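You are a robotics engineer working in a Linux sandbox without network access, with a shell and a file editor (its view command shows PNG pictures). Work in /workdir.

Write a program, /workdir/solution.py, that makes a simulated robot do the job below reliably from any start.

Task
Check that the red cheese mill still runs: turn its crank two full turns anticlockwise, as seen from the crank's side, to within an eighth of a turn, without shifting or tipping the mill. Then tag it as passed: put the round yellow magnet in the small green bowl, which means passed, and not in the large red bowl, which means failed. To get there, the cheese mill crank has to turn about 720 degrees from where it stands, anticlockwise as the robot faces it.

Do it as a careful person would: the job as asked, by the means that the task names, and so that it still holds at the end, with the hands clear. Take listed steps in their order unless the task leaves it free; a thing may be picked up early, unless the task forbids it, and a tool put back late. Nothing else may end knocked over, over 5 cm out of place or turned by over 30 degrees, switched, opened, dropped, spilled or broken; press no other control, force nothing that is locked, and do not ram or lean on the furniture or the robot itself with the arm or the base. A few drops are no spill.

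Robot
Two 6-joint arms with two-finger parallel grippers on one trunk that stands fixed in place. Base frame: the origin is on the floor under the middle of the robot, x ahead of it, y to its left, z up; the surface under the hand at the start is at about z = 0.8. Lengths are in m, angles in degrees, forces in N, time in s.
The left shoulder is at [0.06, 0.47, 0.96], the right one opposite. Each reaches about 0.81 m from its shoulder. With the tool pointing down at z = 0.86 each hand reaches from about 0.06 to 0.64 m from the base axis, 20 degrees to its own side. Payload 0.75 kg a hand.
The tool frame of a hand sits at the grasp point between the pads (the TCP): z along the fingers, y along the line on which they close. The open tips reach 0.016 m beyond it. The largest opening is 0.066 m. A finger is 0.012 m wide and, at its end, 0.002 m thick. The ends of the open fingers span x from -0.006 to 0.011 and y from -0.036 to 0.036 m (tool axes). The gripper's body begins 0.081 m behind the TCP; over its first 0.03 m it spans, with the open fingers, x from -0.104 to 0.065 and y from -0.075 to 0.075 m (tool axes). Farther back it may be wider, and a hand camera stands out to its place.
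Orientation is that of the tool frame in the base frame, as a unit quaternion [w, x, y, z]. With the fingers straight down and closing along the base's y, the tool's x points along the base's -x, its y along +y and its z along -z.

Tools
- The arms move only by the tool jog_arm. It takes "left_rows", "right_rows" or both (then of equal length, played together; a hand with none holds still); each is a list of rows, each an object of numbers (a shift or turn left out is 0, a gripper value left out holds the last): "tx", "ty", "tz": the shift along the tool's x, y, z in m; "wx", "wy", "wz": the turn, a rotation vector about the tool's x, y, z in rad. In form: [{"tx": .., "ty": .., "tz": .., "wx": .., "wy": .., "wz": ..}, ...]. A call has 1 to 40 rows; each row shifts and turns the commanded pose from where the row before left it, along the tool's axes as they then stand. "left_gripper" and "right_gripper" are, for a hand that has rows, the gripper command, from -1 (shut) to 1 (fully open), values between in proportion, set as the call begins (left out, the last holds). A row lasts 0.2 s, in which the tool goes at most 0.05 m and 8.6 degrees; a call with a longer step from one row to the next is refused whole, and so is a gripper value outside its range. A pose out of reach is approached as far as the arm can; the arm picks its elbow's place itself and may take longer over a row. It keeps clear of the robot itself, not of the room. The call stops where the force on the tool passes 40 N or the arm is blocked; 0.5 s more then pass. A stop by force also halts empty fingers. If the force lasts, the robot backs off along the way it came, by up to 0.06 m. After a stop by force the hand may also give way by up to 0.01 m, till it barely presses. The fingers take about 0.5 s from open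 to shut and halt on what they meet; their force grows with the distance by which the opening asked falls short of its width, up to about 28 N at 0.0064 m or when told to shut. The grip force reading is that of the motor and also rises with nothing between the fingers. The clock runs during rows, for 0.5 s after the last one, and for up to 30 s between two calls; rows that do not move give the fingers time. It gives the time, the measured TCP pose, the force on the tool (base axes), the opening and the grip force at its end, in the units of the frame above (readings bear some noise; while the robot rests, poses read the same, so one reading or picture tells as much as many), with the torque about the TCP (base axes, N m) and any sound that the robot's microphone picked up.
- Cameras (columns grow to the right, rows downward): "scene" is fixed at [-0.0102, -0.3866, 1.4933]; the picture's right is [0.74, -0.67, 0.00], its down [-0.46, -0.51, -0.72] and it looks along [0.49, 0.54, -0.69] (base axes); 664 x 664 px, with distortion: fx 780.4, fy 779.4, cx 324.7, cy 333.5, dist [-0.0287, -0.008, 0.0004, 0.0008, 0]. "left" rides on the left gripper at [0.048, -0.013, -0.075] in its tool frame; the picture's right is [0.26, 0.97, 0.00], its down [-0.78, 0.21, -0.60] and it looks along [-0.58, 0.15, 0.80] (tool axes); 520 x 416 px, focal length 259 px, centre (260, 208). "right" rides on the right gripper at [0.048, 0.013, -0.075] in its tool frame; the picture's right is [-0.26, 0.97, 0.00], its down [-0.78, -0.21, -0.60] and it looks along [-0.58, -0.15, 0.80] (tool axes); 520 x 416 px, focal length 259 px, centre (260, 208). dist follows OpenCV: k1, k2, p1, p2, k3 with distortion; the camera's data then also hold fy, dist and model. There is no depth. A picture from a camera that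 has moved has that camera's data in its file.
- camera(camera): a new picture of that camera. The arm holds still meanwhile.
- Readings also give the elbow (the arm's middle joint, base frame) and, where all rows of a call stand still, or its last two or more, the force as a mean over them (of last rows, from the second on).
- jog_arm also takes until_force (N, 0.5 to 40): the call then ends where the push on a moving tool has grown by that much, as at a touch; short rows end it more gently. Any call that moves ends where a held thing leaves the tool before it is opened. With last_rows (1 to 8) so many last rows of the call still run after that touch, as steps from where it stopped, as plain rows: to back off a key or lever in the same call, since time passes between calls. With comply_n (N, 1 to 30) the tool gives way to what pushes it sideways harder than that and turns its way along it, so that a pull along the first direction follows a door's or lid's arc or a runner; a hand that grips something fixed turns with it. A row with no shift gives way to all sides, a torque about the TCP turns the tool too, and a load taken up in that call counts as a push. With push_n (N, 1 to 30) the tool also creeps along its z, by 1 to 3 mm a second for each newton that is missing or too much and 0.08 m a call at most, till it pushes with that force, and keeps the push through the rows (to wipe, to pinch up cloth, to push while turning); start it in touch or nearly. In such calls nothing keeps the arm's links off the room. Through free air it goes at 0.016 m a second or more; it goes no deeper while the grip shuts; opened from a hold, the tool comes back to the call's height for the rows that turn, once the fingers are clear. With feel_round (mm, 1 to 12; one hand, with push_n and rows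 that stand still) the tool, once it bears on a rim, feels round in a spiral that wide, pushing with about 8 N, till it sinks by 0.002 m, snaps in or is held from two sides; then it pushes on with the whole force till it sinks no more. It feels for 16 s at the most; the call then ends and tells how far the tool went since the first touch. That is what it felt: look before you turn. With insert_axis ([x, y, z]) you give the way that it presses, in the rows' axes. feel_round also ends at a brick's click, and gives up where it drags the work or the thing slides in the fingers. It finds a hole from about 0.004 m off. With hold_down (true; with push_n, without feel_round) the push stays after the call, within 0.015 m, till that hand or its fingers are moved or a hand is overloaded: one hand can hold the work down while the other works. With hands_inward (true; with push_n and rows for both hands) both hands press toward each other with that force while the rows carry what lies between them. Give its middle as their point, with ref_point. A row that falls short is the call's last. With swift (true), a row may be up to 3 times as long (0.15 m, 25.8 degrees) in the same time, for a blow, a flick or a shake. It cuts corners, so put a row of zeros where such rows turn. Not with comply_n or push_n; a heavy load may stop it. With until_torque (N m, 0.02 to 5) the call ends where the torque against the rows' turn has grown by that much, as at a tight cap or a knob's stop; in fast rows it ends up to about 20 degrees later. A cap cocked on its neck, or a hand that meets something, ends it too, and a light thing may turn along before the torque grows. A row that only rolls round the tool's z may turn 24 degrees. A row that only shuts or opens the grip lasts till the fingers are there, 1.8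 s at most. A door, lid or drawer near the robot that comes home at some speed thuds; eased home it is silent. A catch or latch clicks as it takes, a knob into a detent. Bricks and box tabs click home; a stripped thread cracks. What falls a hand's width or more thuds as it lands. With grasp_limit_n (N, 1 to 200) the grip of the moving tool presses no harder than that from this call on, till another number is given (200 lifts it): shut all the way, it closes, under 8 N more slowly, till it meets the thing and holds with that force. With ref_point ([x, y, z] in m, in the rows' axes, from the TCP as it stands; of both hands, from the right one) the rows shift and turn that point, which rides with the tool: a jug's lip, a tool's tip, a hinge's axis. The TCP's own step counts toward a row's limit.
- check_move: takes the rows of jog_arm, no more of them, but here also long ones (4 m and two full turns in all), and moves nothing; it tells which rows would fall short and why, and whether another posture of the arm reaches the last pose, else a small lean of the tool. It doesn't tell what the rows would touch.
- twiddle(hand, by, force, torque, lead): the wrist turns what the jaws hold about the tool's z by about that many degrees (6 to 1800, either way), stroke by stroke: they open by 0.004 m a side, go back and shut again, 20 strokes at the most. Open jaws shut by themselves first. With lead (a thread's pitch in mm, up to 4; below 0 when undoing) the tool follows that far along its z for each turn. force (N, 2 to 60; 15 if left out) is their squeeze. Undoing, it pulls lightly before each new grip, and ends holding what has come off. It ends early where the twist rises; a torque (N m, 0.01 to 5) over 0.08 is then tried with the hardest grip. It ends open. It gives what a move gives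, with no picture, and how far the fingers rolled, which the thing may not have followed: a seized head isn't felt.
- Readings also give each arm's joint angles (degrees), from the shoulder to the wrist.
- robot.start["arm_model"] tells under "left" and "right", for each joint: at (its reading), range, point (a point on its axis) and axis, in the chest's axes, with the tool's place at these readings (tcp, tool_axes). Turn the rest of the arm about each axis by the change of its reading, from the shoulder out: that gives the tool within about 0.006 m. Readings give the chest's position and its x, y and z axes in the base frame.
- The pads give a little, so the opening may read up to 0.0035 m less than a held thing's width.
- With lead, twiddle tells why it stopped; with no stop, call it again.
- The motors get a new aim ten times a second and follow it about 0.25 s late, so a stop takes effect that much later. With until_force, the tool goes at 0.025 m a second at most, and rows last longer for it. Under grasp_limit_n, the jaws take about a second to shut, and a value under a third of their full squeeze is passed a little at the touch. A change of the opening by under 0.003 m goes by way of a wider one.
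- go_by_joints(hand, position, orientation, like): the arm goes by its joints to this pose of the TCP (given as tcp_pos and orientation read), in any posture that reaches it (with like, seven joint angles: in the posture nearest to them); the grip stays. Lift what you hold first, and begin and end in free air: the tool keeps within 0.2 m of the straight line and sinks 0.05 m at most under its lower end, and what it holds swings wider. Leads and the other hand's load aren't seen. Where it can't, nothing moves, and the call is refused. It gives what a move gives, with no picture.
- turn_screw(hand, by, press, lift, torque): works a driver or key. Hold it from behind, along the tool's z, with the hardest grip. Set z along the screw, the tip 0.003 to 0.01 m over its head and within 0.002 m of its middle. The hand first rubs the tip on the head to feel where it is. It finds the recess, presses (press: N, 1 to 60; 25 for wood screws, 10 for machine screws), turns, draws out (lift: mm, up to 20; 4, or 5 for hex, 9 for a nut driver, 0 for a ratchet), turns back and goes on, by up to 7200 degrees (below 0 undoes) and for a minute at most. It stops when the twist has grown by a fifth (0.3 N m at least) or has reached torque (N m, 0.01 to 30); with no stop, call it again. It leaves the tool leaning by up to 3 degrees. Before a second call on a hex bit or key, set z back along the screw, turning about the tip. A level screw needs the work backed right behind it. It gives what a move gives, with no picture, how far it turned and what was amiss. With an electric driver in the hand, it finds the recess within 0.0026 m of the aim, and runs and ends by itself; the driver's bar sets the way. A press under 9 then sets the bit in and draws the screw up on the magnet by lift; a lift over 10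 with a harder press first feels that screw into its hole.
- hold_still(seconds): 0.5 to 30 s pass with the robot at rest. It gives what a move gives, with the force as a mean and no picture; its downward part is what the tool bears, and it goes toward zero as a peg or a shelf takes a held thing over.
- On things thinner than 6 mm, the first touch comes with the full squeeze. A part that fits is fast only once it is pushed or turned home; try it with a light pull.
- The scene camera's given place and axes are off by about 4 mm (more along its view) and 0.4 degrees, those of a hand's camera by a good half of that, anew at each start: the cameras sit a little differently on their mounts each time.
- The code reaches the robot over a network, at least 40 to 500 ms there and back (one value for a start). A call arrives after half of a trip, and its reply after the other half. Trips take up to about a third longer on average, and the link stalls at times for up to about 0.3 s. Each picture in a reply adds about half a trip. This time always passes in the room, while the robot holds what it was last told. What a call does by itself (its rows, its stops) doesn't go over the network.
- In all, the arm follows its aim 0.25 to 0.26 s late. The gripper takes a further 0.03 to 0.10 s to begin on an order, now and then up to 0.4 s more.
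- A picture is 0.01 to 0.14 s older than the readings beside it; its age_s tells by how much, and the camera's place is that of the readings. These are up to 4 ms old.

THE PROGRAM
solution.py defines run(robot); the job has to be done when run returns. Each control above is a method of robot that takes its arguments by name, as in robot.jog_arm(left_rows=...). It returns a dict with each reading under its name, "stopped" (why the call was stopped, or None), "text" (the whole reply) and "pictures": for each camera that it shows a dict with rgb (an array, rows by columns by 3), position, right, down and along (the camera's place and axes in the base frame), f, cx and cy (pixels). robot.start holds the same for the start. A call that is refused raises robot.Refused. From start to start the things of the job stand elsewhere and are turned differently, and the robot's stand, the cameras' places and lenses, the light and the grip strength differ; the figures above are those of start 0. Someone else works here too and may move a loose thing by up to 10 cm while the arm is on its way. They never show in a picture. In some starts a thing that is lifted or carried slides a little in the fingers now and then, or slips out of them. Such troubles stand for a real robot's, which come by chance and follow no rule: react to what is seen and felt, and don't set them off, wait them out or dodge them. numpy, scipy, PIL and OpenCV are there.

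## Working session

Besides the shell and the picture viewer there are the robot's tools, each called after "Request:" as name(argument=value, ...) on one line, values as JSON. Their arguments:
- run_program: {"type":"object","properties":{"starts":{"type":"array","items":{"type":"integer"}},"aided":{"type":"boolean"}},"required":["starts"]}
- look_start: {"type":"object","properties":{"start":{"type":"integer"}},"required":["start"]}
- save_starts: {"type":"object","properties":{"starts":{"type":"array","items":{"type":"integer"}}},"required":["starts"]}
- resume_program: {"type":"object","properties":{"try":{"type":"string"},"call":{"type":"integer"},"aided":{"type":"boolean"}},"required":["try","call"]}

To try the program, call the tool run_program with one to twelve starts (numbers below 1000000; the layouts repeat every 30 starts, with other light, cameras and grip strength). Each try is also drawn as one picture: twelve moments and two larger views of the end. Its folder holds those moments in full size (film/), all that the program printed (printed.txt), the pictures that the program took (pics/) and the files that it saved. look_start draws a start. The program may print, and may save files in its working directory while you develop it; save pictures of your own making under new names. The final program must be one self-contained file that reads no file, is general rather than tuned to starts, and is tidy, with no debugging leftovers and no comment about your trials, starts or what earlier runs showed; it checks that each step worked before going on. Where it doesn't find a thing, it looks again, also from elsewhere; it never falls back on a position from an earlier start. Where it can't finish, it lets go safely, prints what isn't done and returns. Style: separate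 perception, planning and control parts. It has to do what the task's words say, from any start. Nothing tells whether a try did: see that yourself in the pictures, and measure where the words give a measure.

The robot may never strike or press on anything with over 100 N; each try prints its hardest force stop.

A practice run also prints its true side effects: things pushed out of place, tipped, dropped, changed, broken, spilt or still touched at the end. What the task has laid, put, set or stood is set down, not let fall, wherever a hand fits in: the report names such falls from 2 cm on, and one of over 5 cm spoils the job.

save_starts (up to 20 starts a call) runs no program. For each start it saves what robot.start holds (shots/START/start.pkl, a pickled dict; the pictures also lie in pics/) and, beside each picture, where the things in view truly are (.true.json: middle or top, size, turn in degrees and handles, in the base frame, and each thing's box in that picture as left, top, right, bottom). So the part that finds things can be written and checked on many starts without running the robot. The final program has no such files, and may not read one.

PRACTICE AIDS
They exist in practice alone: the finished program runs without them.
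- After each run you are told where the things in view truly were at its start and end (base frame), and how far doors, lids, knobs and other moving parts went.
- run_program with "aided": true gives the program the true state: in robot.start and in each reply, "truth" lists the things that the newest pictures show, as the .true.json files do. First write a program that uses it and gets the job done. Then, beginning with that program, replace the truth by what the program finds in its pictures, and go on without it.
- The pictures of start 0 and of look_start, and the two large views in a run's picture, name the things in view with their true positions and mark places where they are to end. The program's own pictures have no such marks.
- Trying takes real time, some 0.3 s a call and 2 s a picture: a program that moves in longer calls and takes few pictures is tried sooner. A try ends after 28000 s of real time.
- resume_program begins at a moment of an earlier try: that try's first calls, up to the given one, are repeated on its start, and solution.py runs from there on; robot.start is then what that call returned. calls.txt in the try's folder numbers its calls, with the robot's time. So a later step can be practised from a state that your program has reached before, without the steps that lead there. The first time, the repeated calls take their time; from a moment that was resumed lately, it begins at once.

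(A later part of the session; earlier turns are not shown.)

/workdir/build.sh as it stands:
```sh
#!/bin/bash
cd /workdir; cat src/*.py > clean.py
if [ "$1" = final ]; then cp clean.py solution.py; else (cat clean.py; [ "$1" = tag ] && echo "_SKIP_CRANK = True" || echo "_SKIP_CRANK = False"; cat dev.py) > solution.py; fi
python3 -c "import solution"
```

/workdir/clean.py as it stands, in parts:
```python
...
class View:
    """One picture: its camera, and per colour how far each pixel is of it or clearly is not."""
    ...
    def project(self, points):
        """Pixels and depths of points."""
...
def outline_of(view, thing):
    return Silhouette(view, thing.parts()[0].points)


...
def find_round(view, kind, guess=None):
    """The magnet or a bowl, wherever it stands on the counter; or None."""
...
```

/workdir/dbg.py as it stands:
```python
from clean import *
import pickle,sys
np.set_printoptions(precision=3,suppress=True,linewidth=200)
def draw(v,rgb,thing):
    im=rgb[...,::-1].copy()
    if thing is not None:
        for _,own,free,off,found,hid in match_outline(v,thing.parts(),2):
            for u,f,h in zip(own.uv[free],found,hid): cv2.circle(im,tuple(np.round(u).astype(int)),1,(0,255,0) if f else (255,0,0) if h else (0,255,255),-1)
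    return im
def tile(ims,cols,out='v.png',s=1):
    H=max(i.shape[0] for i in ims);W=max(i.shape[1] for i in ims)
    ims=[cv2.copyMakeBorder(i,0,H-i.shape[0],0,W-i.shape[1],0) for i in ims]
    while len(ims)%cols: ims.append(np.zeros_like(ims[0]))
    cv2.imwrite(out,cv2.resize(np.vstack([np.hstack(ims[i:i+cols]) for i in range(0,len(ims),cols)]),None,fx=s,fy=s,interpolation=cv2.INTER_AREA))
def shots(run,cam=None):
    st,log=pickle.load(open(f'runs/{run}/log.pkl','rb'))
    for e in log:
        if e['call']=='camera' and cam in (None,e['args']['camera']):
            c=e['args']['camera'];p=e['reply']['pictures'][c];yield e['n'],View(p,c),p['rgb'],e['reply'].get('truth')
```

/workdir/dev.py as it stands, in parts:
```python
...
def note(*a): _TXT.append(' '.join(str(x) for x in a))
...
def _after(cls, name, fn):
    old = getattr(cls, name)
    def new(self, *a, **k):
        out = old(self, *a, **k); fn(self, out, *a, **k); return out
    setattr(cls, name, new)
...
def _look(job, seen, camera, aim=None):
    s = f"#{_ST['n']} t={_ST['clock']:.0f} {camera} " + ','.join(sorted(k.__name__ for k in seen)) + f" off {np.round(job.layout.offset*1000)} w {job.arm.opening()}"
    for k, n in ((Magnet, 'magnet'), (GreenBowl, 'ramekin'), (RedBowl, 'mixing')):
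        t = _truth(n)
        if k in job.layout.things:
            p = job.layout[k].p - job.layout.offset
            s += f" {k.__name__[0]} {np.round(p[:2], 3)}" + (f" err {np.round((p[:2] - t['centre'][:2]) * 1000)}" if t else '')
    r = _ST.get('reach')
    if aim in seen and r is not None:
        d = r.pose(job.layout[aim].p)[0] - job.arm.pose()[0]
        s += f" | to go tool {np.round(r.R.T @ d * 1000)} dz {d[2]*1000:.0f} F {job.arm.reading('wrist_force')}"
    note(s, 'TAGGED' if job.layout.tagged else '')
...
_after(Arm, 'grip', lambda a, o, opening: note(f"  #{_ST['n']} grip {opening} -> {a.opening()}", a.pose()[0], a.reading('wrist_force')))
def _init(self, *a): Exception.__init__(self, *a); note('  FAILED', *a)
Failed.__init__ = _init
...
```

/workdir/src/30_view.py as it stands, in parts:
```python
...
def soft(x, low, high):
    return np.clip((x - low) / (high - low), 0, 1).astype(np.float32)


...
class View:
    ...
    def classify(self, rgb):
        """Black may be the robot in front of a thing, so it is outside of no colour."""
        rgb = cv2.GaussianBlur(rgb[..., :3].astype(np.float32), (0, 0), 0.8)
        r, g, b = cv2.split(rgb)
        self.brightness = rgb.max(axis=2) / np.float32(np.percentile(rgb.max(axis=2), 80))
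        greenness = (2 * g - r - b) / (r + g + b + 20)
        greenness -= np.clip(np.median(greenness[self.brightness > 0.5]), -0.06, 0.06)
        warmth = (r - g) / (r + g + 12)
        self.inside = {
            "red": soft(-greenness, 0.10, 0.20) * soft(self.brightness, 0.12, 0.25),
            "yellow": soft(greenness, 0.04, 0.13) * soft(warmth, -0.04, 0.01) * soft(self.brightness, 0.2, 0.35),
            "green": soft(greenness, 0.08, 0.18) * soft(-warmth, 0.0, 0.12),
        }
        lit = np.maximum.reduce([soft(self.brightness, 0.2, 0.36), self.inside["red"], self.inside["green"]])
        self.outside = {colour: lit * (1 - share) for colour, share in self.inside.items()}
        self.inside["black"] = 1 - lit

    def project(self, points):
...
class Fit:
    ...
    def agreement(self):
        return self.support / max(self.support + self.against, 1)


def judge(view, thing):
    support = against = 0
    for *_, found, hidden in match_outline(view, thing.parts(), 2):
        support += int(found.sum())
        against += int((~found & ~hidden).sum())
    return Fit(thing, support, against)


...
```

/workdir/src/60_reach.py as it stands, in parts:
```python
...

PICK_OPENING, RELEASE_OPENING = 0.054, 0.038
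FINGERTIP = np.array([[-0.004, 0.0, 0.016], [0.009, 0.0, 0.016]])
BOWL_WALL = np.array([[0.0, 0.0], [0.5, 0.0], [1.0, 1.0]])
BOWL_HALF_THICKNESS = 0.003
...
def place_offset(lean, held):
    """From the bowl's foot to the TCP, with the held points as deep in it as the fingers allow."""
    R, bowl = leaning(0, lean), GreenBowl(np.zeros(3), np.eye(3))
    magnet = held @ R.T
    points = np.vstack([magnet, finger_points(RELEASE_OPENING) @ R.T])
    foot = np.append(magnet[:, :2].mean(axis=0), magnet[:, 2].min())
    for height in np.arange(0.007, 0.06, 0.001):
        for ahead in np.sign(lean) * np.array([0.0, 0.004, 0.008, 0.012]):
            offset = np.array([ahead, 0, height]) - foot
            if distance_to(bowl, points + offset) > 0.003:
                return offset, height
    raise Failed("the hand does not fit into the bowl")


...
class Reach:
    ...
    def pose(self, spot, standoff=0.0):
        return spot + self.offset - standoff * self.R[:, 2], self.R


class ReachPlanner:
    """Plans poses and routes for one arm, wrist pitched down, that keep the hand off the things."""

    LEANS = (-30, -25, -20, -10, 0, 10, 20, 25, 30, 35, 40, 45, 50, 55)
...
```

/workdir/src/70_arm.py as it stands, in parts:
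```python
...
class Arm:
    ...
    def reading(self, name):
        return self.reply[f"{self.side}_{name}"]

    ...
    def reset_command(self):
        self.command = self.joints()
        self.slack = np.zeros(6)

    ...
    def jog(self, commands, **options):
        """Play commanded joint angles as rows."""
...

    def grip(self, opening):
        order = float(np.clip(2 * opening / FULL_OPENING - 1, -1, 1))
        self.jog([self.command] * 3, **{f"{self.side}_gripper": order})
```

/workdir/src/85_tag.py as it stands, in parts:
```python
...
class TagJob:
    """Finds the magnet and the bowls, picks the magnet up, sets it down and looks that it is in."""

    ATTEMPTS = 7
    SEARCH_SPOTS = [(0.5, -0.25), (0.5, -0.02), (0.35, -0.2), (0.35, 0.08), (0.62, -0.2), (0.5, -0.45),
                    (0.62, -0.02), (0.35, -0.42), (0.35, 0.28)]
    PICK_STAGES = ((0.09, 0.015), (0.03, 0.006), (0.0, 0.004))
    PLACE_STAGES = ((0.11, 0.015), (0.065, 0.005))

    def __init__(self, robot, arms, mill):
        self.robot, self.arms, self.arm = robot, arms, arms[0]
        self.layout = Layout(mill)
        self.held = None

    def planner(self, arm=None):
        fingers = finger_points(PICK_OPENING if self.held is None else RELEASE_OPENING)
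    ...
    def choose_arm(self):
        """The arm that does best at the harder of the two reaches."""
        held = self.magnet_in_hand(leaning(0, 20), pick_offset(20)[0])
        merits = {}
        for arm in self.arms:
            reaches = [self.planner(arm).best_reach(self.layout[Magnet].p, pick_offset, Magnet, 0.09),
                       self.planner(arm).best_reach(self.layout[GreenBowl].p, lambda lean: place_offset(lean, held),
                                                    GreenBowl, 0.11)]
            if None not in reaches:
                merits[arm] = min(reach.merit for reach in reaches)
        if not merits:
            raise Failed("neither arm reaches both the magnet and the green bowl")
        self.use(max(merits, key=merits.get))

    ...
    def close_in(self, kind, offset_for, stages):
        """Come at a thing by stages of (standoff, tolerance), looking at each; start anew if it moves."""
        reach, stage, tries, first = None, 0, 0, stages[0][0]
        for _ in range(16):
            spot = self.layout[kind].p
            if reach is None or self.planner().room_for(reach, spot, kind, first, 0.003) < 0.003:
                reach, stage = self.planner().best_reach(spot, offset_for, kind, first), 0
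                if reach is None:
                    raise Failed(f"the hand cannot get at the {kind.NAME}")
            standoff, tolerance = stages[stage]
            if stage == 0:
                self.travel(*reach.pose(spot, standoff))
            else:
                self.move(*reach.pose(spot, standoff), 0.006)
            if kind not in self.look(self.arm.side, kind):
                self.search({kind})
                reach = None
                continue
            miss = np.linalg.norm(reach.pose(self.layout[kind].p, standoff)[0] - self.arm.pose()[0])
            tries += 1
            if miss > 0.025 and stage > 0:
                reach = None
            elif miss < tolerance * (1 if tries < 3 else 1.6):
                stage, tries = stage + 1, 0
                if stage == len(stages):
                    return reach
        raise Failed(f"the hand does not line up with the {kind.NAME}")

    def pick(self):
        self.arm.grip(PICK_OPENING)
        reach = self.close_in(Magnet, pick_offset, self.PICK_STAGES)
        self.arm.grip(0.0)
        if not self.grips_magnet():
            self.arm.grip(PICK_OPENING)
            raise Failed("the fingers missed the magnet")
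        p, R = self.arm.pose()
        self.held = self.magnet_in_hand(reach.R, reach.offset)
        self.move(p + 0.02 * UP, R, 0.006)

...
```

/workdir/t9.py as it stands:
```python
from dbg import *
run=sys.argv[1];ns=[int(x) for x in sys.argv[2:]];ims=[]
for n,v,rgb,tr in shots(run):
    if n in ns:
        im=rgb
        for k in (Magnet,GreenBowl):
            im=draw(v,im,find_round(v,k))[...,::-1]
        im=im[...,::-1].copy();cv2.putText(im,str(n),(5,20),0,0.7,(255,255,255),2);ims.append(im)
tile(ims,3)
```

View /workdir/v.png

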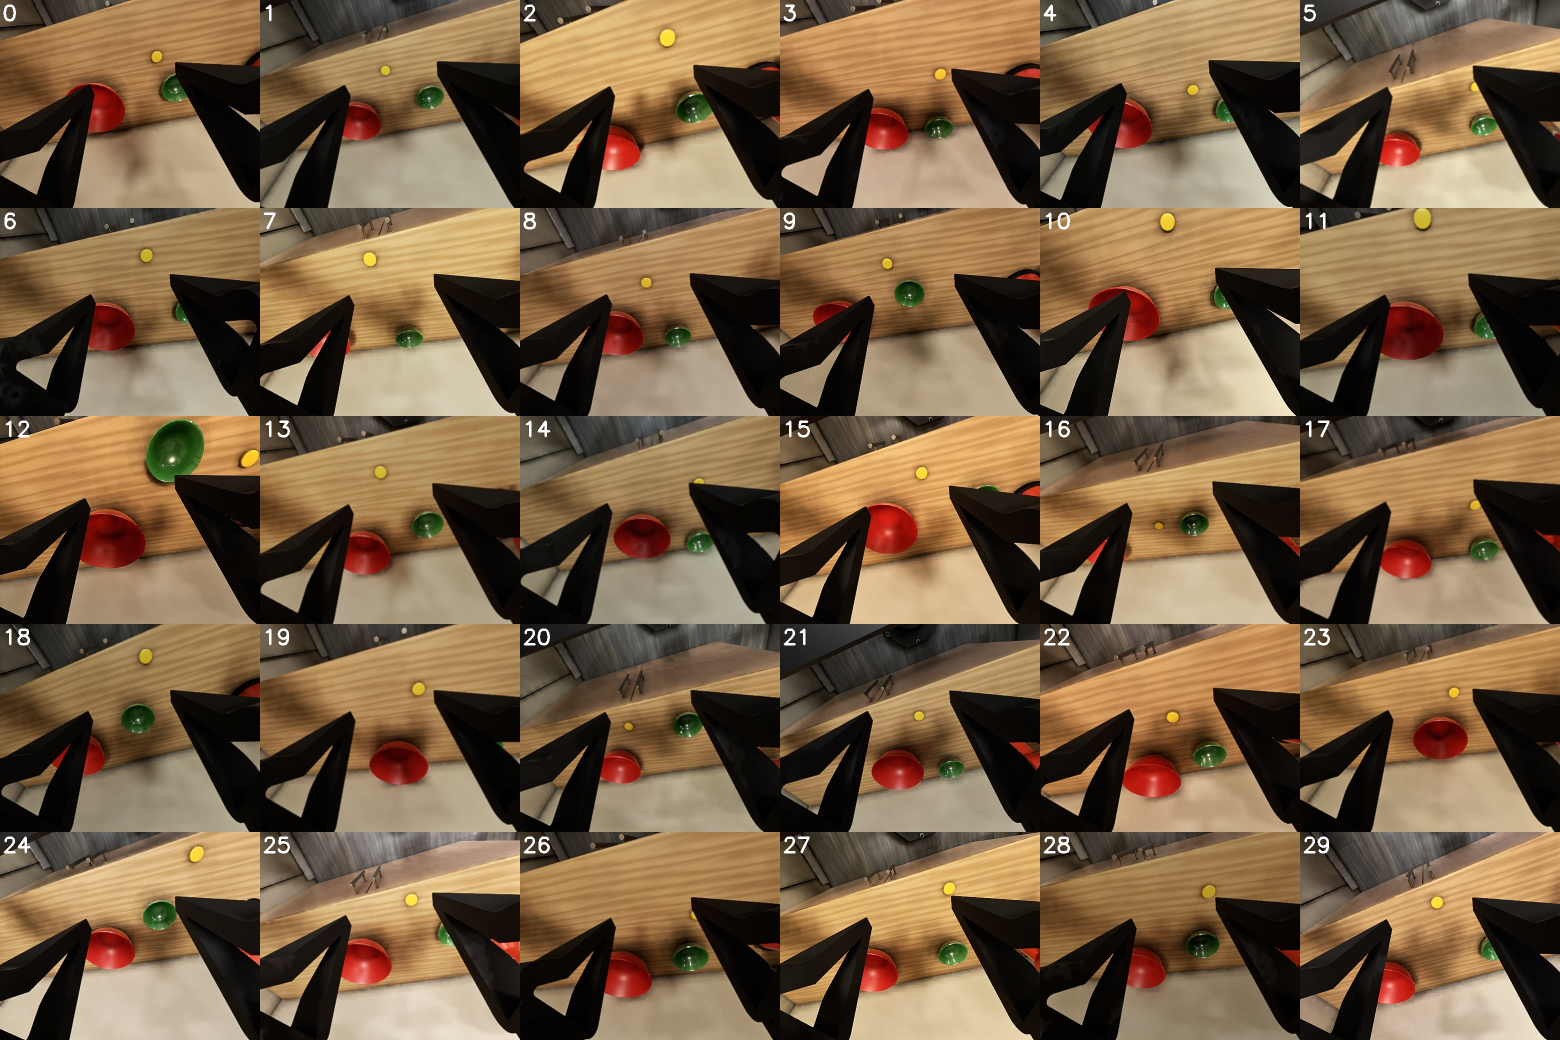

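```bash
cd /workdir; python3 - <<'E'
import re
def sub(f,a,b):
    s=open(f).read(); assert a in s,(f,a); open(f,'w').write(s.replace(a,b))
sub('src/30_view.py','soft(self.brightness, 0.2, 0.35),\n','soft(self.brightness, 0.12, 0.22),\n')
sub('src/30_view.py','''        self.inside["black"] = 1 - lit
''','''        shaded_wood = soft((r - b) / (r + b + 8), 0.3, 0.45)
        self.outside["yellow"] = np.maximum(lit, shaded_wood) * (1 - self.inside["yellow"])
        self.inside["black"] = 1 - lit
''')
sub('src/60_reach.py','BOWL_WALL = np.array([[0.0, 0.0], [0.5, 0.0], [1.0, 1.0]])','BOWL_WALL = np.array([[0.45, 0.0], [0.7, 0.28], [1.0, 1.0]])')
sub('src/60_reach.py','0.054, 0.038','0.054, 0.036')
sub('src/60_reach.py','np.arange(0.007, 0.06, 0.001)','np.arange(0.009, 0.06, 0.001)')
sub('src/70_arm.py','''    def grip(self, opening):''','''    def touch_down(self):
        """Creep along the fingers till they bear lightly on what is before them."""
        self.jog([self.command] * 8, push_n=2.0)
        self.reset_command()

    def grip(self, opening):''')
sub('src/85_tag.py','(0.03, 0.006), (0.0, 0.004))','(0.035, 0.006), (0.01, 0.004))')
sub('src/85_tag.py','PLACE_STAGES = ((0.11, 0.015), (0.065, 0.005))','PLACE_STAGES = ((0.08, 0.015), (0.06, 0.005))')
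sub('src/85_tag.py','''        self.arm.grip(0.0)
''','''        self.arm.touch_down()
        self.arm.grip(0.0)
''')
sub('src/85_tag.py','''            miss = np.linalg.norm(reach.pose(self.layout[kind].p, standoff)[0] - self.arm.pose()[0])
''','''            miss = reach.miss(self.arm.pose()[0], self.layout[kind].p, standoff)
''')
sub('src/85_tag.py','GreenBowl, 0.11)]','GreenBowl, 0.08)]')
sub('src/60_reach.py','''        return spot + self.offset - standoff * self.R[:, 2], self.R
''','''        return spot + self.offset - standoff * self.R[:, 2], self.R

    def miss(self, p, spot, standoff):
        """How far the TCP is from its place; along the fingers it matters less."""
        return np.linalg.norm(self.R.T @ (self.pose(spot, standoff)[0] - p) * [1, 1, 0.4])
''')
sub('dev.py','def _init(self','''_after(Arm, 'touch_down', lambda a, o: note(f"  #{_ST['n']} touch", a.pose()[0], a.reading('wrist_force'), a.reply['text'][:0]))
def _init(self''')
sub('dev.py','''F {job.arm.reading('wrist_force')}"''','''F {job.arm.reading('wrist_force')} z {job.arm.pose()[0][2]}"''')
E
./build.sh tag; python3 t9.py 011_start1 14 23 25 28 30 32; cp v.png v2.png; python3 t7.py
```

```text
BAD 5right mixing bowl [999. 999. 999.] [ 0.598 -0.331  0.805] 0.984375 0.7241379310344828
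BAD 16scene mixing bowl [999. 999. 999.] [ 0.535 -0.451  0.8  ] 0.8130841121495327 0.71900826446281
BAD 18scene ramekin [-15.637 -10.079  -0.281] [ 0.477 -0.241  0.8  ] 0.9722222222222222 0.4666666666666667
BAD 20scene mixing bowl [999. 999. 999.] [ 0.593 -0.355  0.801] 0.8769230769230769 0.41007194244604317
BAD 20right mixing bowl [999. 999. 999.] [ 0.585 -0.334  0.798] 0.9848484848484849 0.7738095238095238
BAD 21right mixing bowl [32.397 15.856 23.131] [ 0.572 -0.219  0.823] 0.8941176470588236 0.7835051546391752
BAD 29right mixing bowl [44.842  7.863 15.093] [ 0.635 -0.433  0.815] 0.9347826086956522 0.42574257425742573
BAD 37left fridge magnet [277.575  26.25    0.726] [ 0.685 -0.277  0.801] 0.8461538461538461 0.6111111111111112
('fridge magnet', True, 'ok') 58 median [-1.008 -0.464  0.01   1.     1.   ] p90 [ 8.268 10.577  0.238] p10 [1. 1.]
('ramekin', True, 'ok') 56 median [-0.615 -0.849 -0.819  0.985  0.789] p90 [7.397 9.535 2.236] p10 [0.867 0.634]
('mixing bowl', True, 'miss') 9
('fridge magnet', False, 'ok') 65 median [0.849 1.217 0.25  1.    1.   ] p90 [17.956 15.824  6.884] p10 [1.    0.696]
('ramekin', False, 'ok') 55 median [ 2.609  0.843 -3.438  0.966  0.845] p90 [18.46  10.613 14.283] p10 [0.921 0.462]
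('mixing bowl', False, 'ok') 36 median [1.073 0.16  4.611 0.974 0.643] p90 [33.333 19.531 21.688] p10 [0.899 0.399]
('fridge magnet', False, 'none') 35
('ramekin', False, 'none') 22
('mixing bowl', False, 'none') 63
('ramekin', True, 'miss') 1
('mixing bowl', True, 'ok') 43 median [-0.467  0.753  0.37   0.908  0.648] p90 [ 8.018 11.267  5.113] p10 [0.827 0.367]
('ramekin', False, 'miss') 27
('mixing bowl', True, 'none') 12
('fridge magnet', False, 'miss') 4
('mixing bowl', False, 'miss') 5
('fridge magnet', True, 'none') 6
('ramekin', True, 'none') 7
```

View /workdir/v2.png

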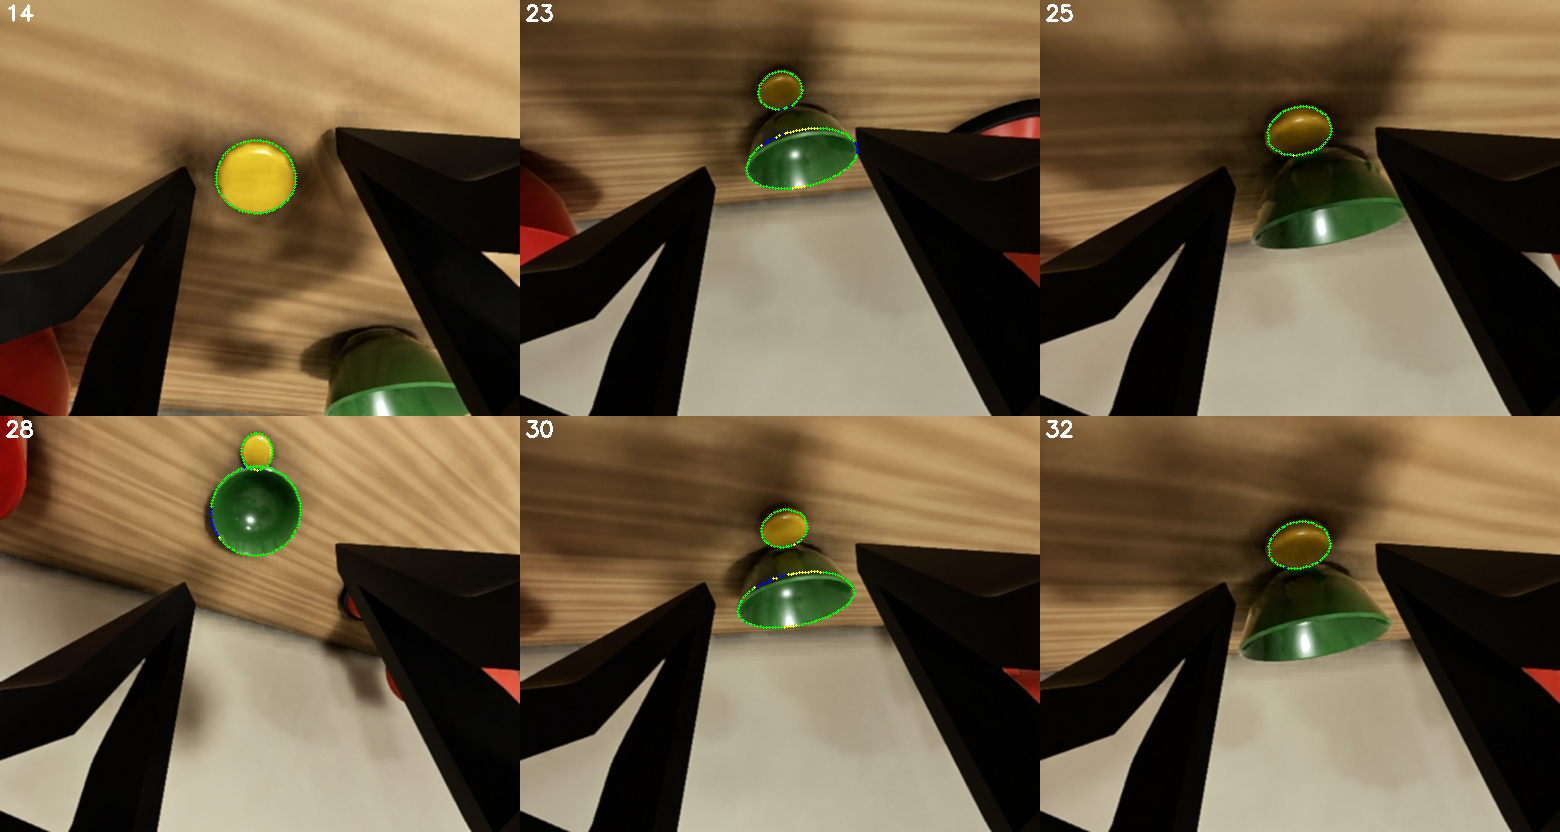

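```bash
cd /workdir; python3 - <<'E'
from dbg import *
D=pickle.load(open('tagdata.pkl','rb'))
for name,cam,pic,tr in D:
    if name=='37left':
        v=View(pic,cam);f=find_round(v,Magnet);uv=v.project(f.p)[0].astype(int);print(uv,np.sqrt(outline_of(v,f).area/np.pi))
        a=draw(v,pic['rgb'],f); y=(np.dstack([v.inside['yellow'],v.outside['yellow'],v.inside['green']])*255).astype(np.uint8)
        c=lambda im:cv2.resize(cv2.getRectSubPix(np.ascontiguousarray(im),(60,60),(float(uv[0]),float(uv[1]))),(416,416),interpolation=cv2.INTER_NEAREST)
        tile([a,c(pic['rgb'][...,::-1]),c(y)],3)
        print(pic['rgb'][uv[1]-2:uv[1]+3,uv[0]])
E
```

```text
[ 30 261] 8.060787608326152
[[94 74 41]
 [75 60 26]
 [64 54 20]
 [58 53 18]
 [56 55 18]]
```

View /workdir/v.png

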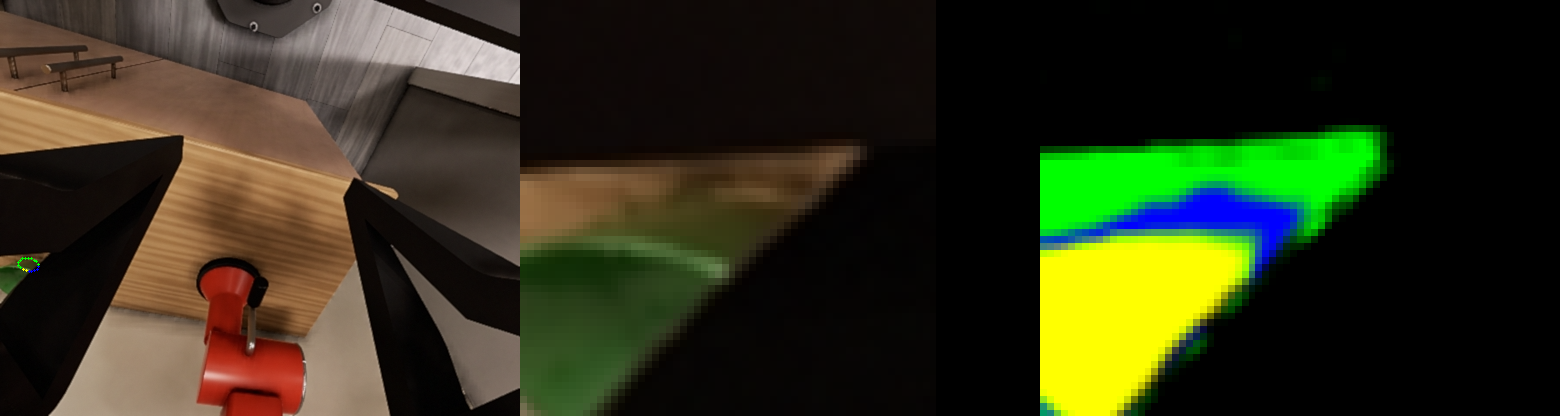

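```bash
cd /workdir; python3 - <<'E'
def sub(f,a,b):
    s=open(f).read(); assert a in s,(f,a); open(f,'w').write(s.replace(a,b))
sub('src/30_view.py','''        self.inside = {''','''        not_olive = np.maximum(soft(self.brightness, 0.4, 0.65), soft(-(b + 3) / (g + 1), -0.32, -0.2))
        self.inside = {''')
sub('src/30_view.py','soft(warmth, -0.04, 0.01) * soft(self.brightness, 0.12, 0.22),','soft(warmth, -0.04, 0.01) * not_olive,')
E
./build.sh tag; python3 t7.py | grep -v 'mixing\|ramekin'; python3 - <<'E'
from dbg import *
for run in ('011_start1','011_start3','011_start16'):
    A=[]
    for n,v,rgb,tr in shots(run,'right'):
        f=find_round(v,Magnet); t=[t for t in tr if 'magnet' in t['name']]
        if f is None:
            if t and 'box' in t[0]: print(run,n,'miss')
            continue
        j=judge(v,f);A.append([j.agreement(),j.support/len(outline_of(v,f).uv),np.linalg.norm(f.p[:2]-t[0]['centre'][:2]) if t else 9])
    print(run,len(A),np.min(A,0),np.max(A,0))
E
```

```text
('fridge magnet', True, 'ok') 58 median [-1.06  -0.443  0.008  1.     1.   ] p90 [ 8.256 10.645  0.221] p10 [1. 1.]
('fridge magnet', False, 'ok') 64 median [0.676 1.248 0.145 1.    1.   ] p90 [17.63  14.372  6.983] p10 [1.    0.733]
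('fridge magnet', False, 'none') 36
('fridge magnet', False, 'miss') 4
('fridge magnet', True, 'none') 6
011_start1 139 [0.737 0.656 0.001] [1.    1.    0.073]
011_start3 75 [0.917 0.662 0.   ] [1.   1.   0.01]
011_start16 11 [0.955 0.875 0.004] [1.   1.   0.01]
```

Request:
run_program(starts=[1,3,17], aided=true)

```text
start 1: the program ran to its end; ended at 62 s after 27 calls; force stops 0; side effects: none; picture: runs/012_start1/film.png
truly, at the start (base frame, m): cheese mill crank middle [0.482, 0.15, 0.9], turned to -0.0 degrees (shut 0.0, open 360.0); fridge magnet middle [0.403, -0.227, 0.804], turned -14.0 degrees; ramekin middle [0.52, -0.109, 0.821], turned 98.0 degrees; rotary cheese mill middle [0.56, 0.144, 0.923], turned 180.0 degrees; mixing bowl middle [0.54, -0.37, 0.836], turned 90.0 degrees
truly, at the end (base frame, m): cheese mill crank middle [0.482, 0.15, 0.9], turned to -0.0 degrees (shut 0.0, open 360.0); fridge magnet middle [0.516, -0.118, 0.808], turned 92.0 degrees; ramekin middle [0.518, -0.115, 0.821], turned 91.0 degrees; mixing bowl middle [0.54, -0.37, 0.836], turned 90.0 degrees; rotary cheese mill middle [0.56, 0.144, 0.923], turned 180.0 degrees
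truly, parts that move: cheese mill crank turns from 0 (shut) to 360 (open) degrees: -0 at the start, -0 to -0 on the way, -0 at the end
Done: the crank has turned 0 degrees and the magnet lies in the green bowl.

start 3: the program ran to its end; ended at 103 s after 61 calls; force stops 0; side effects: none; picture: runs/012_start3/film.png
truly, at the start (base frame, m): cheese mill crank middle [0.432, 0.15, 0.9], turned to -0.0 degrees (shut 0.0, open 360.0); fridge magnet middle [0.436, -0.083, 0.804], turned -51.0 degrees; ramekin middle [0.607, -0.106, 0.821], turned -18.0 degrees; rotary cheese mill middle [0.51, 0.144, 0.923], turned -180.0 degrees; mixing bowl middle [0.56, -0.28, 0.836], turned 90.0 degrees
truly, at the end (base frame, m): cheese mill crank middle [0.432, 0.15, 0.9], turned to -0.0 degrees (shut 0.0, open 360.0); fridge magnet middle [0.606, -0.102, 0.808], turned 49.0 degrees; ramekin middle [0.607, -0.106, 0.821], turned -18.0 degrees; mixing bowl middle [0.56, -0.28, 0.836], turned 90.0 degrees; rotary cheese mill middle [0.51, 0.144, 0.923], turned -180.0 degrees
truly, parts that move: cheese mill crank turns from 0 (shut) to 360 (open) degrees: -0 at the start, -0 to -0 on the way, -0 at the end
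Done: the crank has turned 0 degrees and the magnet lies in the green bowl.

start 17: the program ran to its end; ended at 52 s after 26 calls; force stops 0; side effects: none; picture: runs/012_start17/film.png
truly, at the start (base frame, m): cheese mill crank middle [0.432, 0.2, 0.9], turned to -0.0 degrees (shut 0.0, open 360.0); fridge magnet middle [0.434, 0.01, 0.804], turned 30.0 degrees; ramekin middle [0.591, 0.026, 0.821], turned -136.0 degrees; rotary cheese mill middle [0.51, 0.194, 0.923], turned 180.0 degrees; mixing bowl middle [0.564, -0.23, 0.836], turned 90.0 degrees
truly, at the end (base frame, m): cheese mill crank middle [0.432, 0.2, 0.9], turned to -0.0 degrees (shut 0.0, open 360.0); fridge magnet middle [0.59, 0.028, 0.808], turned 34.0 degrees; ramekin middle [0.591, 0.026, 0.821], turned -136.0 degrees; rotary cheese mill middle [0.51, 0.194, 0.923], turned 180.0 degrees
truly, parts that move: cheese mill crank turns from 0 (shut) to 360 (open) degrees: -0 at the start, -0 to -0 on the way, -0 at the end
Done: the crank has turned 0 degrees and the magnet lies in the green bowl.
```

```bash
cd /workdir; cat > sn.sh <<'E'
#!/bin/bash
for r in "$@"; do echo "== $r"; sed -E 's/ M \[.*(\| to go)/ \1/; s/ R \[[^]]*\]( err \[[^]]*\])?//; s/stopped in row//; s/; the commanded pose.*//' runs/$r/notes.txt | cut -c1-190; done
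E
chmod +x sn.sh; ./sn.sh 012_start1 012_start3 012_start17; python3 - <<'E'
import pickle
st,log=pickle.load(open('/workdir/runs/012_start1/log.pkl','rb'))
for e in log:
    if 'push_n' in e['args']: print(e['reply']['text'][:900])
E
```

```text
== 012_start1
#3 t=6 scene GreenBowl,Magnet,MillBody off [0. 0. 0.] w 0.0661 M [ 0.407 -0.229] err [ 4. -2.] G [ 0.524 -0.111] err [ 4. -2.] 
  reach R None az 40 lean -10 merit 29 room 42 cost 5
#5 t=12 right GreenBowl off [0. 0. 0.] w 0.0661 M [ 0.407 -0.229] err [ 4. -2.] G [ 0.524 -0.111] err [ 4. -2.] 
  reach R None az 30 lean -10 merit 29 room 157 cost 5
#7 t=16 right GreenBowl,Magnet,RedBowl off [0. 0. 0.] w 0.0661 M [ 0.407 -0.229] err [ 4. -2.] G [ 0.524 -0.111] err [ 4. -2.] 
  reach R Magnet az 30 lean 0 merit 30 room 36 cost 0
  reach R GreenBowl az 140 lean 10 merit 16 room 38 cost 9
  no reach Magnet
  reach L GreenBowl az -40 lean -55 merit -8 room 44 cost 29
  #8 grip 0.054 -> 0.0541 [ 0.3531 -0.2621  1.0417] [11.9, 8.0, 5.0]
  reach R Magnet az 30 lean 0 merit 30 room 36 cost 0
#10 t=22 right GreenBowl,Magnet off [-10.  -2.   7.] w 0.0541 | to go tool [12.  3. 81.] dz -81 F [-13.0, -7.6, -0.9] z 0.9051 
#12 t=26 right GreenBowl,Magnet off [-10.  -1.   5.] w 0.0541 | to go tool [-1.  2. 36.] dz -36 F [2.6, 0.0, 6.1] z 0.8575 
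#14 t=28 right Magnet off [-9.  0.  4.] w 0.0541 | to go tool [-1. -0.  9.] dz -9 F [3.0, 0.9, 5.5] z 0.8302 
  #15 touch [ 0.3978 -0.2277  0.8212] [3.0, 1.7, 6.2] 
  #16 grip 0.0 -> 0.0279 [ 0.3974 -0.228   0.8202] [-9.8, -7.4, 3.9]
  reach R GreenBowl az 140 lean 10 merit 16 room 35 cost 9
#19 t=41 right GreenBowl off [-4. -4.  7.] w 0.0278 | to go tool [ 7.  0. 82.] dz -79 F [18.2, 16.9, 2.8] z 0.9113 
#21 t=43 right GreenBowl off [-3. -4.  6.] w 0.0278 | to go tool [ 1. -2. 56.] dz -55 F [4.1, 4.7, 5.6] z 0.8867 
  #23 grip 0.036 -> 0.0355 [ 0.5197 -0.1173  0.8278] [5.3, 5.7, 1.6]
#25 t=53 right GreenBowl,Magnet off [ -5. -11.   6.] w 0.0355 | to go tool [ 4.  6. 68.] dz -66 F [3.1, 1.4, -7.9] z 0.8984 TAGGED
  #27 grip 0.066 -> 0.0656 [ 0.1923 -0.3342  1.0995] [3.7, 1.1, 4.3]
cpu 7.795327801999999
== 012_start3
#3 t=7 scene GreenBowl,Magnet,MillBody,RedBowl off [0. 0. 0.] w 0.0659 M [ 0.43  -0.081] err [-6.  2.] G [ 0.601 -0.106] err [-6. -0.] 
  reach R Magnet az 50 lean 0 merit 30 room 31 cost 0
  reach R GreenBowl az -180 lean 30 merit 0 room 20 cost 20
  reach L Magnet az -60 lean -25 merit 26 room 41 cost 4
  no reach GreenBowl
  #4 grip 0.054 -> 0.054 [ 0.1964 -0.332   1.099 ] [6.7, 6.3, 3.2]
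  reach R Magnet az 50 lean 0 merit 30 room 31 cost 0
#6 t=17 right Magnet,MillBody off [ 6.  4. -0.] w 0.054 | to go tool [-9.  0. 89.] dz -89 F [-14.3, -15.3, -1.0] z 0.9059 
#8 t=22 right Magnet off [ 7.  3. -1.] w 0.054 | to go tool [ 1. -5. 32.] dz -32 F [1.6, 2.7, 5.6] z 0.8481 
#10 t=24 right Magnet off [ 9.  2. -2.] w 0.054 | to go tool [-3. -1.  6.] dz -6 F [-3.3, -2.7, 5.1] z 0.8206 
  #11 touch [ 0.4383 -0.0784  0.8183] [-1.3, 0.4, 7.6] 
  #12 grip 0.0 -> 0.0286 [ 0.4378 -0.0781  0.8181] [-7.2, -6.6, 4.7]
  reach R GreenBowl az -180 lean 30 merit -6 room 19 cost 17
#15 t=38 right  off [ 9.  2. -2.] w 0.0286 M [ 0.43  -0.081] err [-157.   24.] G [ 0.601 -0.106] err [-6. -0.] 
#16 t=38 scene GreenBowl,MillBody off [ 9.  2. -2.] w 0.0286 M [ 0.43  -0.081] err [-157.   23.] G [ 0.602 -0.103] err [-5.  3.] 
  reach R GreenBowl az -180 lean 30 merit -6 room 19 cost 17
#18 t=42 right  off [ 9.  2. -2.] w 0.0286 M [ 0.43  -0.081] err [-156.   19.] G [ 0.602 -0.103] err [-5.  3.] 
#19 t=42 scene GreenBowl,MillBody off [ 9.  2. -2.] w 0.0286 M [ 0.43  -0.081] err [-157.   19.] G [ 0.603 -0.1  ] err [-4.  6.] 
  reach R GreenBowl az -180 lean 30 merit -6 room 19 cost 17
#21 t=46 right  off [ 9.  2. -2.] w 0.0286 M [ 0.43  -0.081] err [-158.   16.] G [ 0.603 -0.1  ] err [-4.  6.] 
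#22 t=46 scene GreenBowl,MillBody off [ 9.  2. -2.] w 0.0286 M [ 0.43  -0.081] err [-158.   15.] G [ 0.603 -0.096] err [-4. 10.] 
  reach R GreenBowl az -170 lean 30 merit -12 room 13 cost 17
#24 t=50 right  off [ 9.  2. -2.] w 0.0286 M [ 0.43  -0.081] err [-158.   17.] G [ 0.603 -0.096] err [-4. 10.] 
#25 t=50 scene GreenBowl,MillBody off [ 9.  2. -2.] w 0.0286 M [ 0.43  -0.081] err [-158.   17.] G [ 0.604 -0.092] err [-3. 14.] 
  reach R GreenBowl az -170 lean 30 merit -10 room 15 cost 17
#27 t=54 right  off [ 9.  2. -2.] w 0.0286 M [ 0.43  -0.081] err [-159.    9.] G [ 0.604 -0.092] err [-3. 14.] 
#28 t=54 scene GreenBowl,MillBody off [ 9.  2. -2.] w 0.0286 M [ 0.43  -0.081] err [-159.    9.] G [ 0.604 -0.089] err [-3. 17.] 
  reach R GreenBowl az -170 lean 30 merit -7 room 18 cost 17
#30 t=58 right  off [ 9.  2. -2.] w 0.0286 M [ 0.43  -0.081] err [-160.    8.] G [ 0.604 -0.089] err [-3. 17.] 
#31 t=58 scene GreenBowl,MillBody off [ 9.  2. -2.] w 0.0286 M [ 0.43  -0.081] err [-160.    8.] G [ 0.605 -0.085] err [-2. 21.] 
  reach R GreenBowl az -160 lean 30 merit -11 room 15 cost 17
#33 t=63 right  off [ 9.  2. -2.] w 0.0286 M [ 0.43  -0.081] err [-159.   11.] G [ 0.605 -0.085] err [-2. 21.] 
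#34 t=63 scene GreenBowl,MillBody off [ 9.  2. -2.] w 0.0286 M [ 0.43  -0.081] err [-159.   11.] G [ 0.605 -0.083] err [-2. 23.] 
  reach R GreenBowl az -160 lean 30 merit -11 room 15 cost 17
#36 t=67 right  off [ 9.  2. -2.] w 0.0286 M [ 0.43  -0.081] err [-160.    6.] G [ 0.605 -0.083] err [-2. 23.] 
#37 t=67 scene GreenBowl,MillBody off [ 9.  2. -2.] w 0.0286 M [ 0.43  -0.081] err [-160.    6.] G [ 0.602 -0.107] err [-5. -1.] 
  reach R GreenBowl az -180 lean 30 merit -6 room 19 cost 17
#39 t=72 right  off [ 9.  2. -2.] w 0.0286 M [ 0.43  -0.081] err [-158.   20.] G [ 0.602 -0.107] err [-5. -1.] 
#40 t=72 scene GreenBowl,MillBody off [ 9.  2. -2.] w 0.0286 M [ 0.43  -0.081] err [-158.   20.] G [ 0.602 -0.104] err [-5.  2.] 
  reach R GreenBowl az -180 lean 30 merit -6 room 19 cost 17
#42 t=76 right  off [ 9.  2. -2.] w 0.0286 M [ 0.43  -0.081] err [-157.   20.] G [ 0.602 -0.104] err [-5.  2.] 
#43 t=76 scene GreenBowl,MillBody off [ 9.  2. -2.] w 0.0286 M [ 0.43  -0.081] err [-157.   20.] G [ 0.603 -0.101] err [-4.  5.] 
  reach R GreenBowl az -180 lean 30 merit -6 room 19 cost 17
#45 t=80 right  off [ 9.  2. -2.] w 0.0286 M [ 0.43  -0.081] err [-157.   17.] G [ 0.603 -0.101] err [-4.  5.] 
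#46 t=80 scene GreenBowl,MillBody off [ 9.  2. -2.] w 0.0286 M [ 0.43  -0.081] err [-157.   17.] G [ 0.603 -0.097] err [-4.  9.] 
  reach R GreenBowl az -170 lean 30 merit -12 room 13 cost 17
#48 t=84 right  off [ 9.  2. -2.] w 0.0286 M [ 0.43  -0.081] err [-156.   18.] G [ 0.603 -0.097] err [-4.  9.] 
#49 t=84 scene GreenBowl,MillBody off [ 9.  2. -2.] w 0.0286 M [ 0.43  -0.081] err [-156.   18.] G [ 0.604 -0.093] err [-3. 13.] 
  reach R GreenBowl az -170 lean 30 merit -11 room 15 cost 17
#51 t=88 right  off [ 9.  2. -2.] w 0.0286 M [ 0.43  -0.081] err [-156.   12.] G [ 0.604 -0.093] err [-3. 13.] 
#52 t=88 scene GreenBowl,MillBody off [ 9.  2. -2.] w 0.0286 M [ 0.43  -0.081] err [-156.   11.] G [ 0.604 -0.09 ] err [-3. 16.] 
  reach R GreenBowl az -170 lean 30 merit -8 room 17 cost 17
#54 t=92 right  off [ 9.  2. -2.] w 0.0286 M [ 0.43  -0.081] err [-160.    8.] G [ 0.604 -0.09 ] err [-3. 16.] 
#55 t=92 scene GreenBowl,MillBody off [ 9.  2. -2.] w 0.0286 M [ 0.43  -0.081] err [-160.    8.] G [ 0.605 -0.087] err [-2. 19.] 
  reach R GreenBowl az -160 lean 30 merit -11 room 14 cost 17
#57 t=97 right  off [ 9.  2. -2.] w 0.0286 M [ 0.43  -0.081] err [-161.   12.] G [ 0.605 -0.087] err [-2. 19.] 
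#58 t=97 scene GreenBowl,MillBody off [ 9.  2. -2.] w 0.0286 M [ 0.43  -0.081] err [-161.   12.] G [ 0.605 -0.084] err [-2. 22.] 
  reach R GreenBowl az -160 lean 30 merit -11 room 15 cost 17
#60 t=101 right Magnet off [ 9.  2. -2.] w 0.0285 M [ 0.592 -0.105] err [-14.  -3.] G [ 0.605 -0.084] err [-2. 22.] 
#61 t=101 scene GreenBowl,MillBody off [ 9.  2. -2.] w 0.0285 M [ 0.592 -0.105] err [-14.  -3.] G [ 0.605 -0.082] err [-2. 24.] TAGGED
  FAILED the hand does not line up with the green bowl
  no reach Magnet
  FAILED there is no room to put the magnet back
cpu 29.692709895
== 012_start17
#3 t=6 scene GreenBowl,Magnet,MillBody,RedBowl off [0. 0. 0.] w 0.0659 M [0.433 0.006] err [-1. -4.] G [0.59  0.023] err [-1. -3.] 
  reach R Magnet az 30 lean -10 merit 27 room 37 cost 1
  reach R GreenBowl az 40 lean -50 merit -3 room 30 cost 26
  reach L Magnet az -50 lean -10 merit 28 room 38 cost 1
  reach L GreenBowl az -0 lean -50 merit -20 room 18 cost 26
  #4 grip 0.054 -> 0.054 [ 0.1986 -0.333   1.1003] [4.6, 4.6, 2.7]
  reach R Magnet az 30 lean -10 merit 27 room 37 cost 1
#6 t=16 right GreenBowl,Magnet,MillBody off [0. 6. 0.] w 0.054 | to go tool [-5.  4. 87.] dz -84 F [-15.7, -22.5, -3.7] z 0.9032 
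#8 t=19 right GreenBowl,Magnet off [-0.  6. -0.] w 0.054 | to go tool [ 0.  1. 32.] dz -31 F [-14.1, -18.6, 1.9] z 0.8495 
#10 t=20 right GreenBowl,Magnet off [ 0.  8. -2.] w 0.054 | to go tool [-2.  1.  5.] dz -4 F [1.0, 3.5, 2.9] z 0.8201 
  #11 touch [0.431  0.0114 0.8171] [2.9, 5.2, 8.6] 
  #12 grip 0.0 -> 0.0285 [0.4327 0.0099 0.8171] [-13.6, -20.0, 3.3]
  reach R GreenBowl az 40 lean -50 merit -2 room 32 cost 27
#15 t=29 right GreenBowl off [-1.  7.  0.] w 0.0285 | to go tool [ 1.  3. 78.] dz -51 F [-15.0, -14.2, 1.1] z 0.903 
#17 t=31 right GreenBowl off [-2.  7. -0.] w 0.0285 | to go tool [ 2.  2. 60.] dz -40 F [-14.8, -16.6, 1.8] z 0.8921 
  #19 grip 0.036 -> 0.0355 [0.5889 0.0293 0.8514] [8.5, 9.1, -0.5]
#21 t=40 right GreenBowl off [-2.  6.  0.] w 0.0355 | to go tool [-5. -0. 74.] dz -44 F [16.2, 17.4, -3.6] z 0.8961 
  #23 grip 0.066 -> 0.0653 [ 0.1952 -0.3358  1.1035] [0.6, 0.5, 1.7]
#24 t=49 scene GreenBowl,Magnet,MillBody,RedBowl off [-2.  6.  0.] w 0.0653 M [0.59  0.024] err [-0. -4.] G [0.59  0.023] err [-1. -3.] TAGGED
  #26 grip 0.066 -> 0.0653 [ 0.1978 -0.3334  1.0996] [-4.5, -6.4, -9.5]
cpu 6.326611843
clock: 31.5
left_tcp_pos: [0.1969, 0.3051, 1.1008]
left_orientation: [-0.001, -0.001, 1.0, -0.006]
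left_wrist_force: [2.6, -3.7, 1.5]
left_mean force: [2.67, -4.06, 1.1]
left_torque: [0.0, -0.02, 0.07]
left_gripper_width: 0.066
left_gripper_force: 0.0
left_joint angles: [49.8, -27.1, 0.0, 108.2, 0.6, 98.5, 49.9]
left_elbow: [0.006, 0.5324, 1.2547]
right_tcp_pos: [0.3978, -0.2277, 0.8212]
right_orientation: [0.002, -0.26, 0.966, -0.002]
right_wrist_force: [3.0, 1.7, 6.2]
right_mean force: [1.52, 0.06, 5.8]
right_torque: [-0.21, 0.42, -0.04]
right_gripper_width: 0.0541
right_gripper_force: 0.0
right_joint angles: [35.8, 24.9, 0.0, 103.4, -0.4, 51.7, 5.9]
right_elbow: [0.2024, -0.3648, 1.207]
right joints allow a turn about the tool's z of: [170.0, -180.0]
chest position: [0.0002, -0.0001, 0.96]
chest axes: [[1.0, 0.0, 0.0], [0.0, 1.0, 0.0], [0.0, 0.0, 1.0]]
```

```bash
cd /workdir; python3 t9.py 012_start3 15 16 60; cp v.png v2.png; python3 t9.py 012_start1 19 21 25; cp v.png v3.png;  python3 t9.py 012_start17 15 17 21; python3 - <<'E'
import cv2,numpy as np
a,b,c=[cv2.imread(f'/workdir/{n}.png') for n in ('v2','v3','v')]
a=cv2.resize(a,None,fx=1560/a.shape[1],fy=1560/a.shape[1]);cv2.imwrite('/workdir/v.png',np.vstack([a,b,c]))
E
```

```text
(no output)
```

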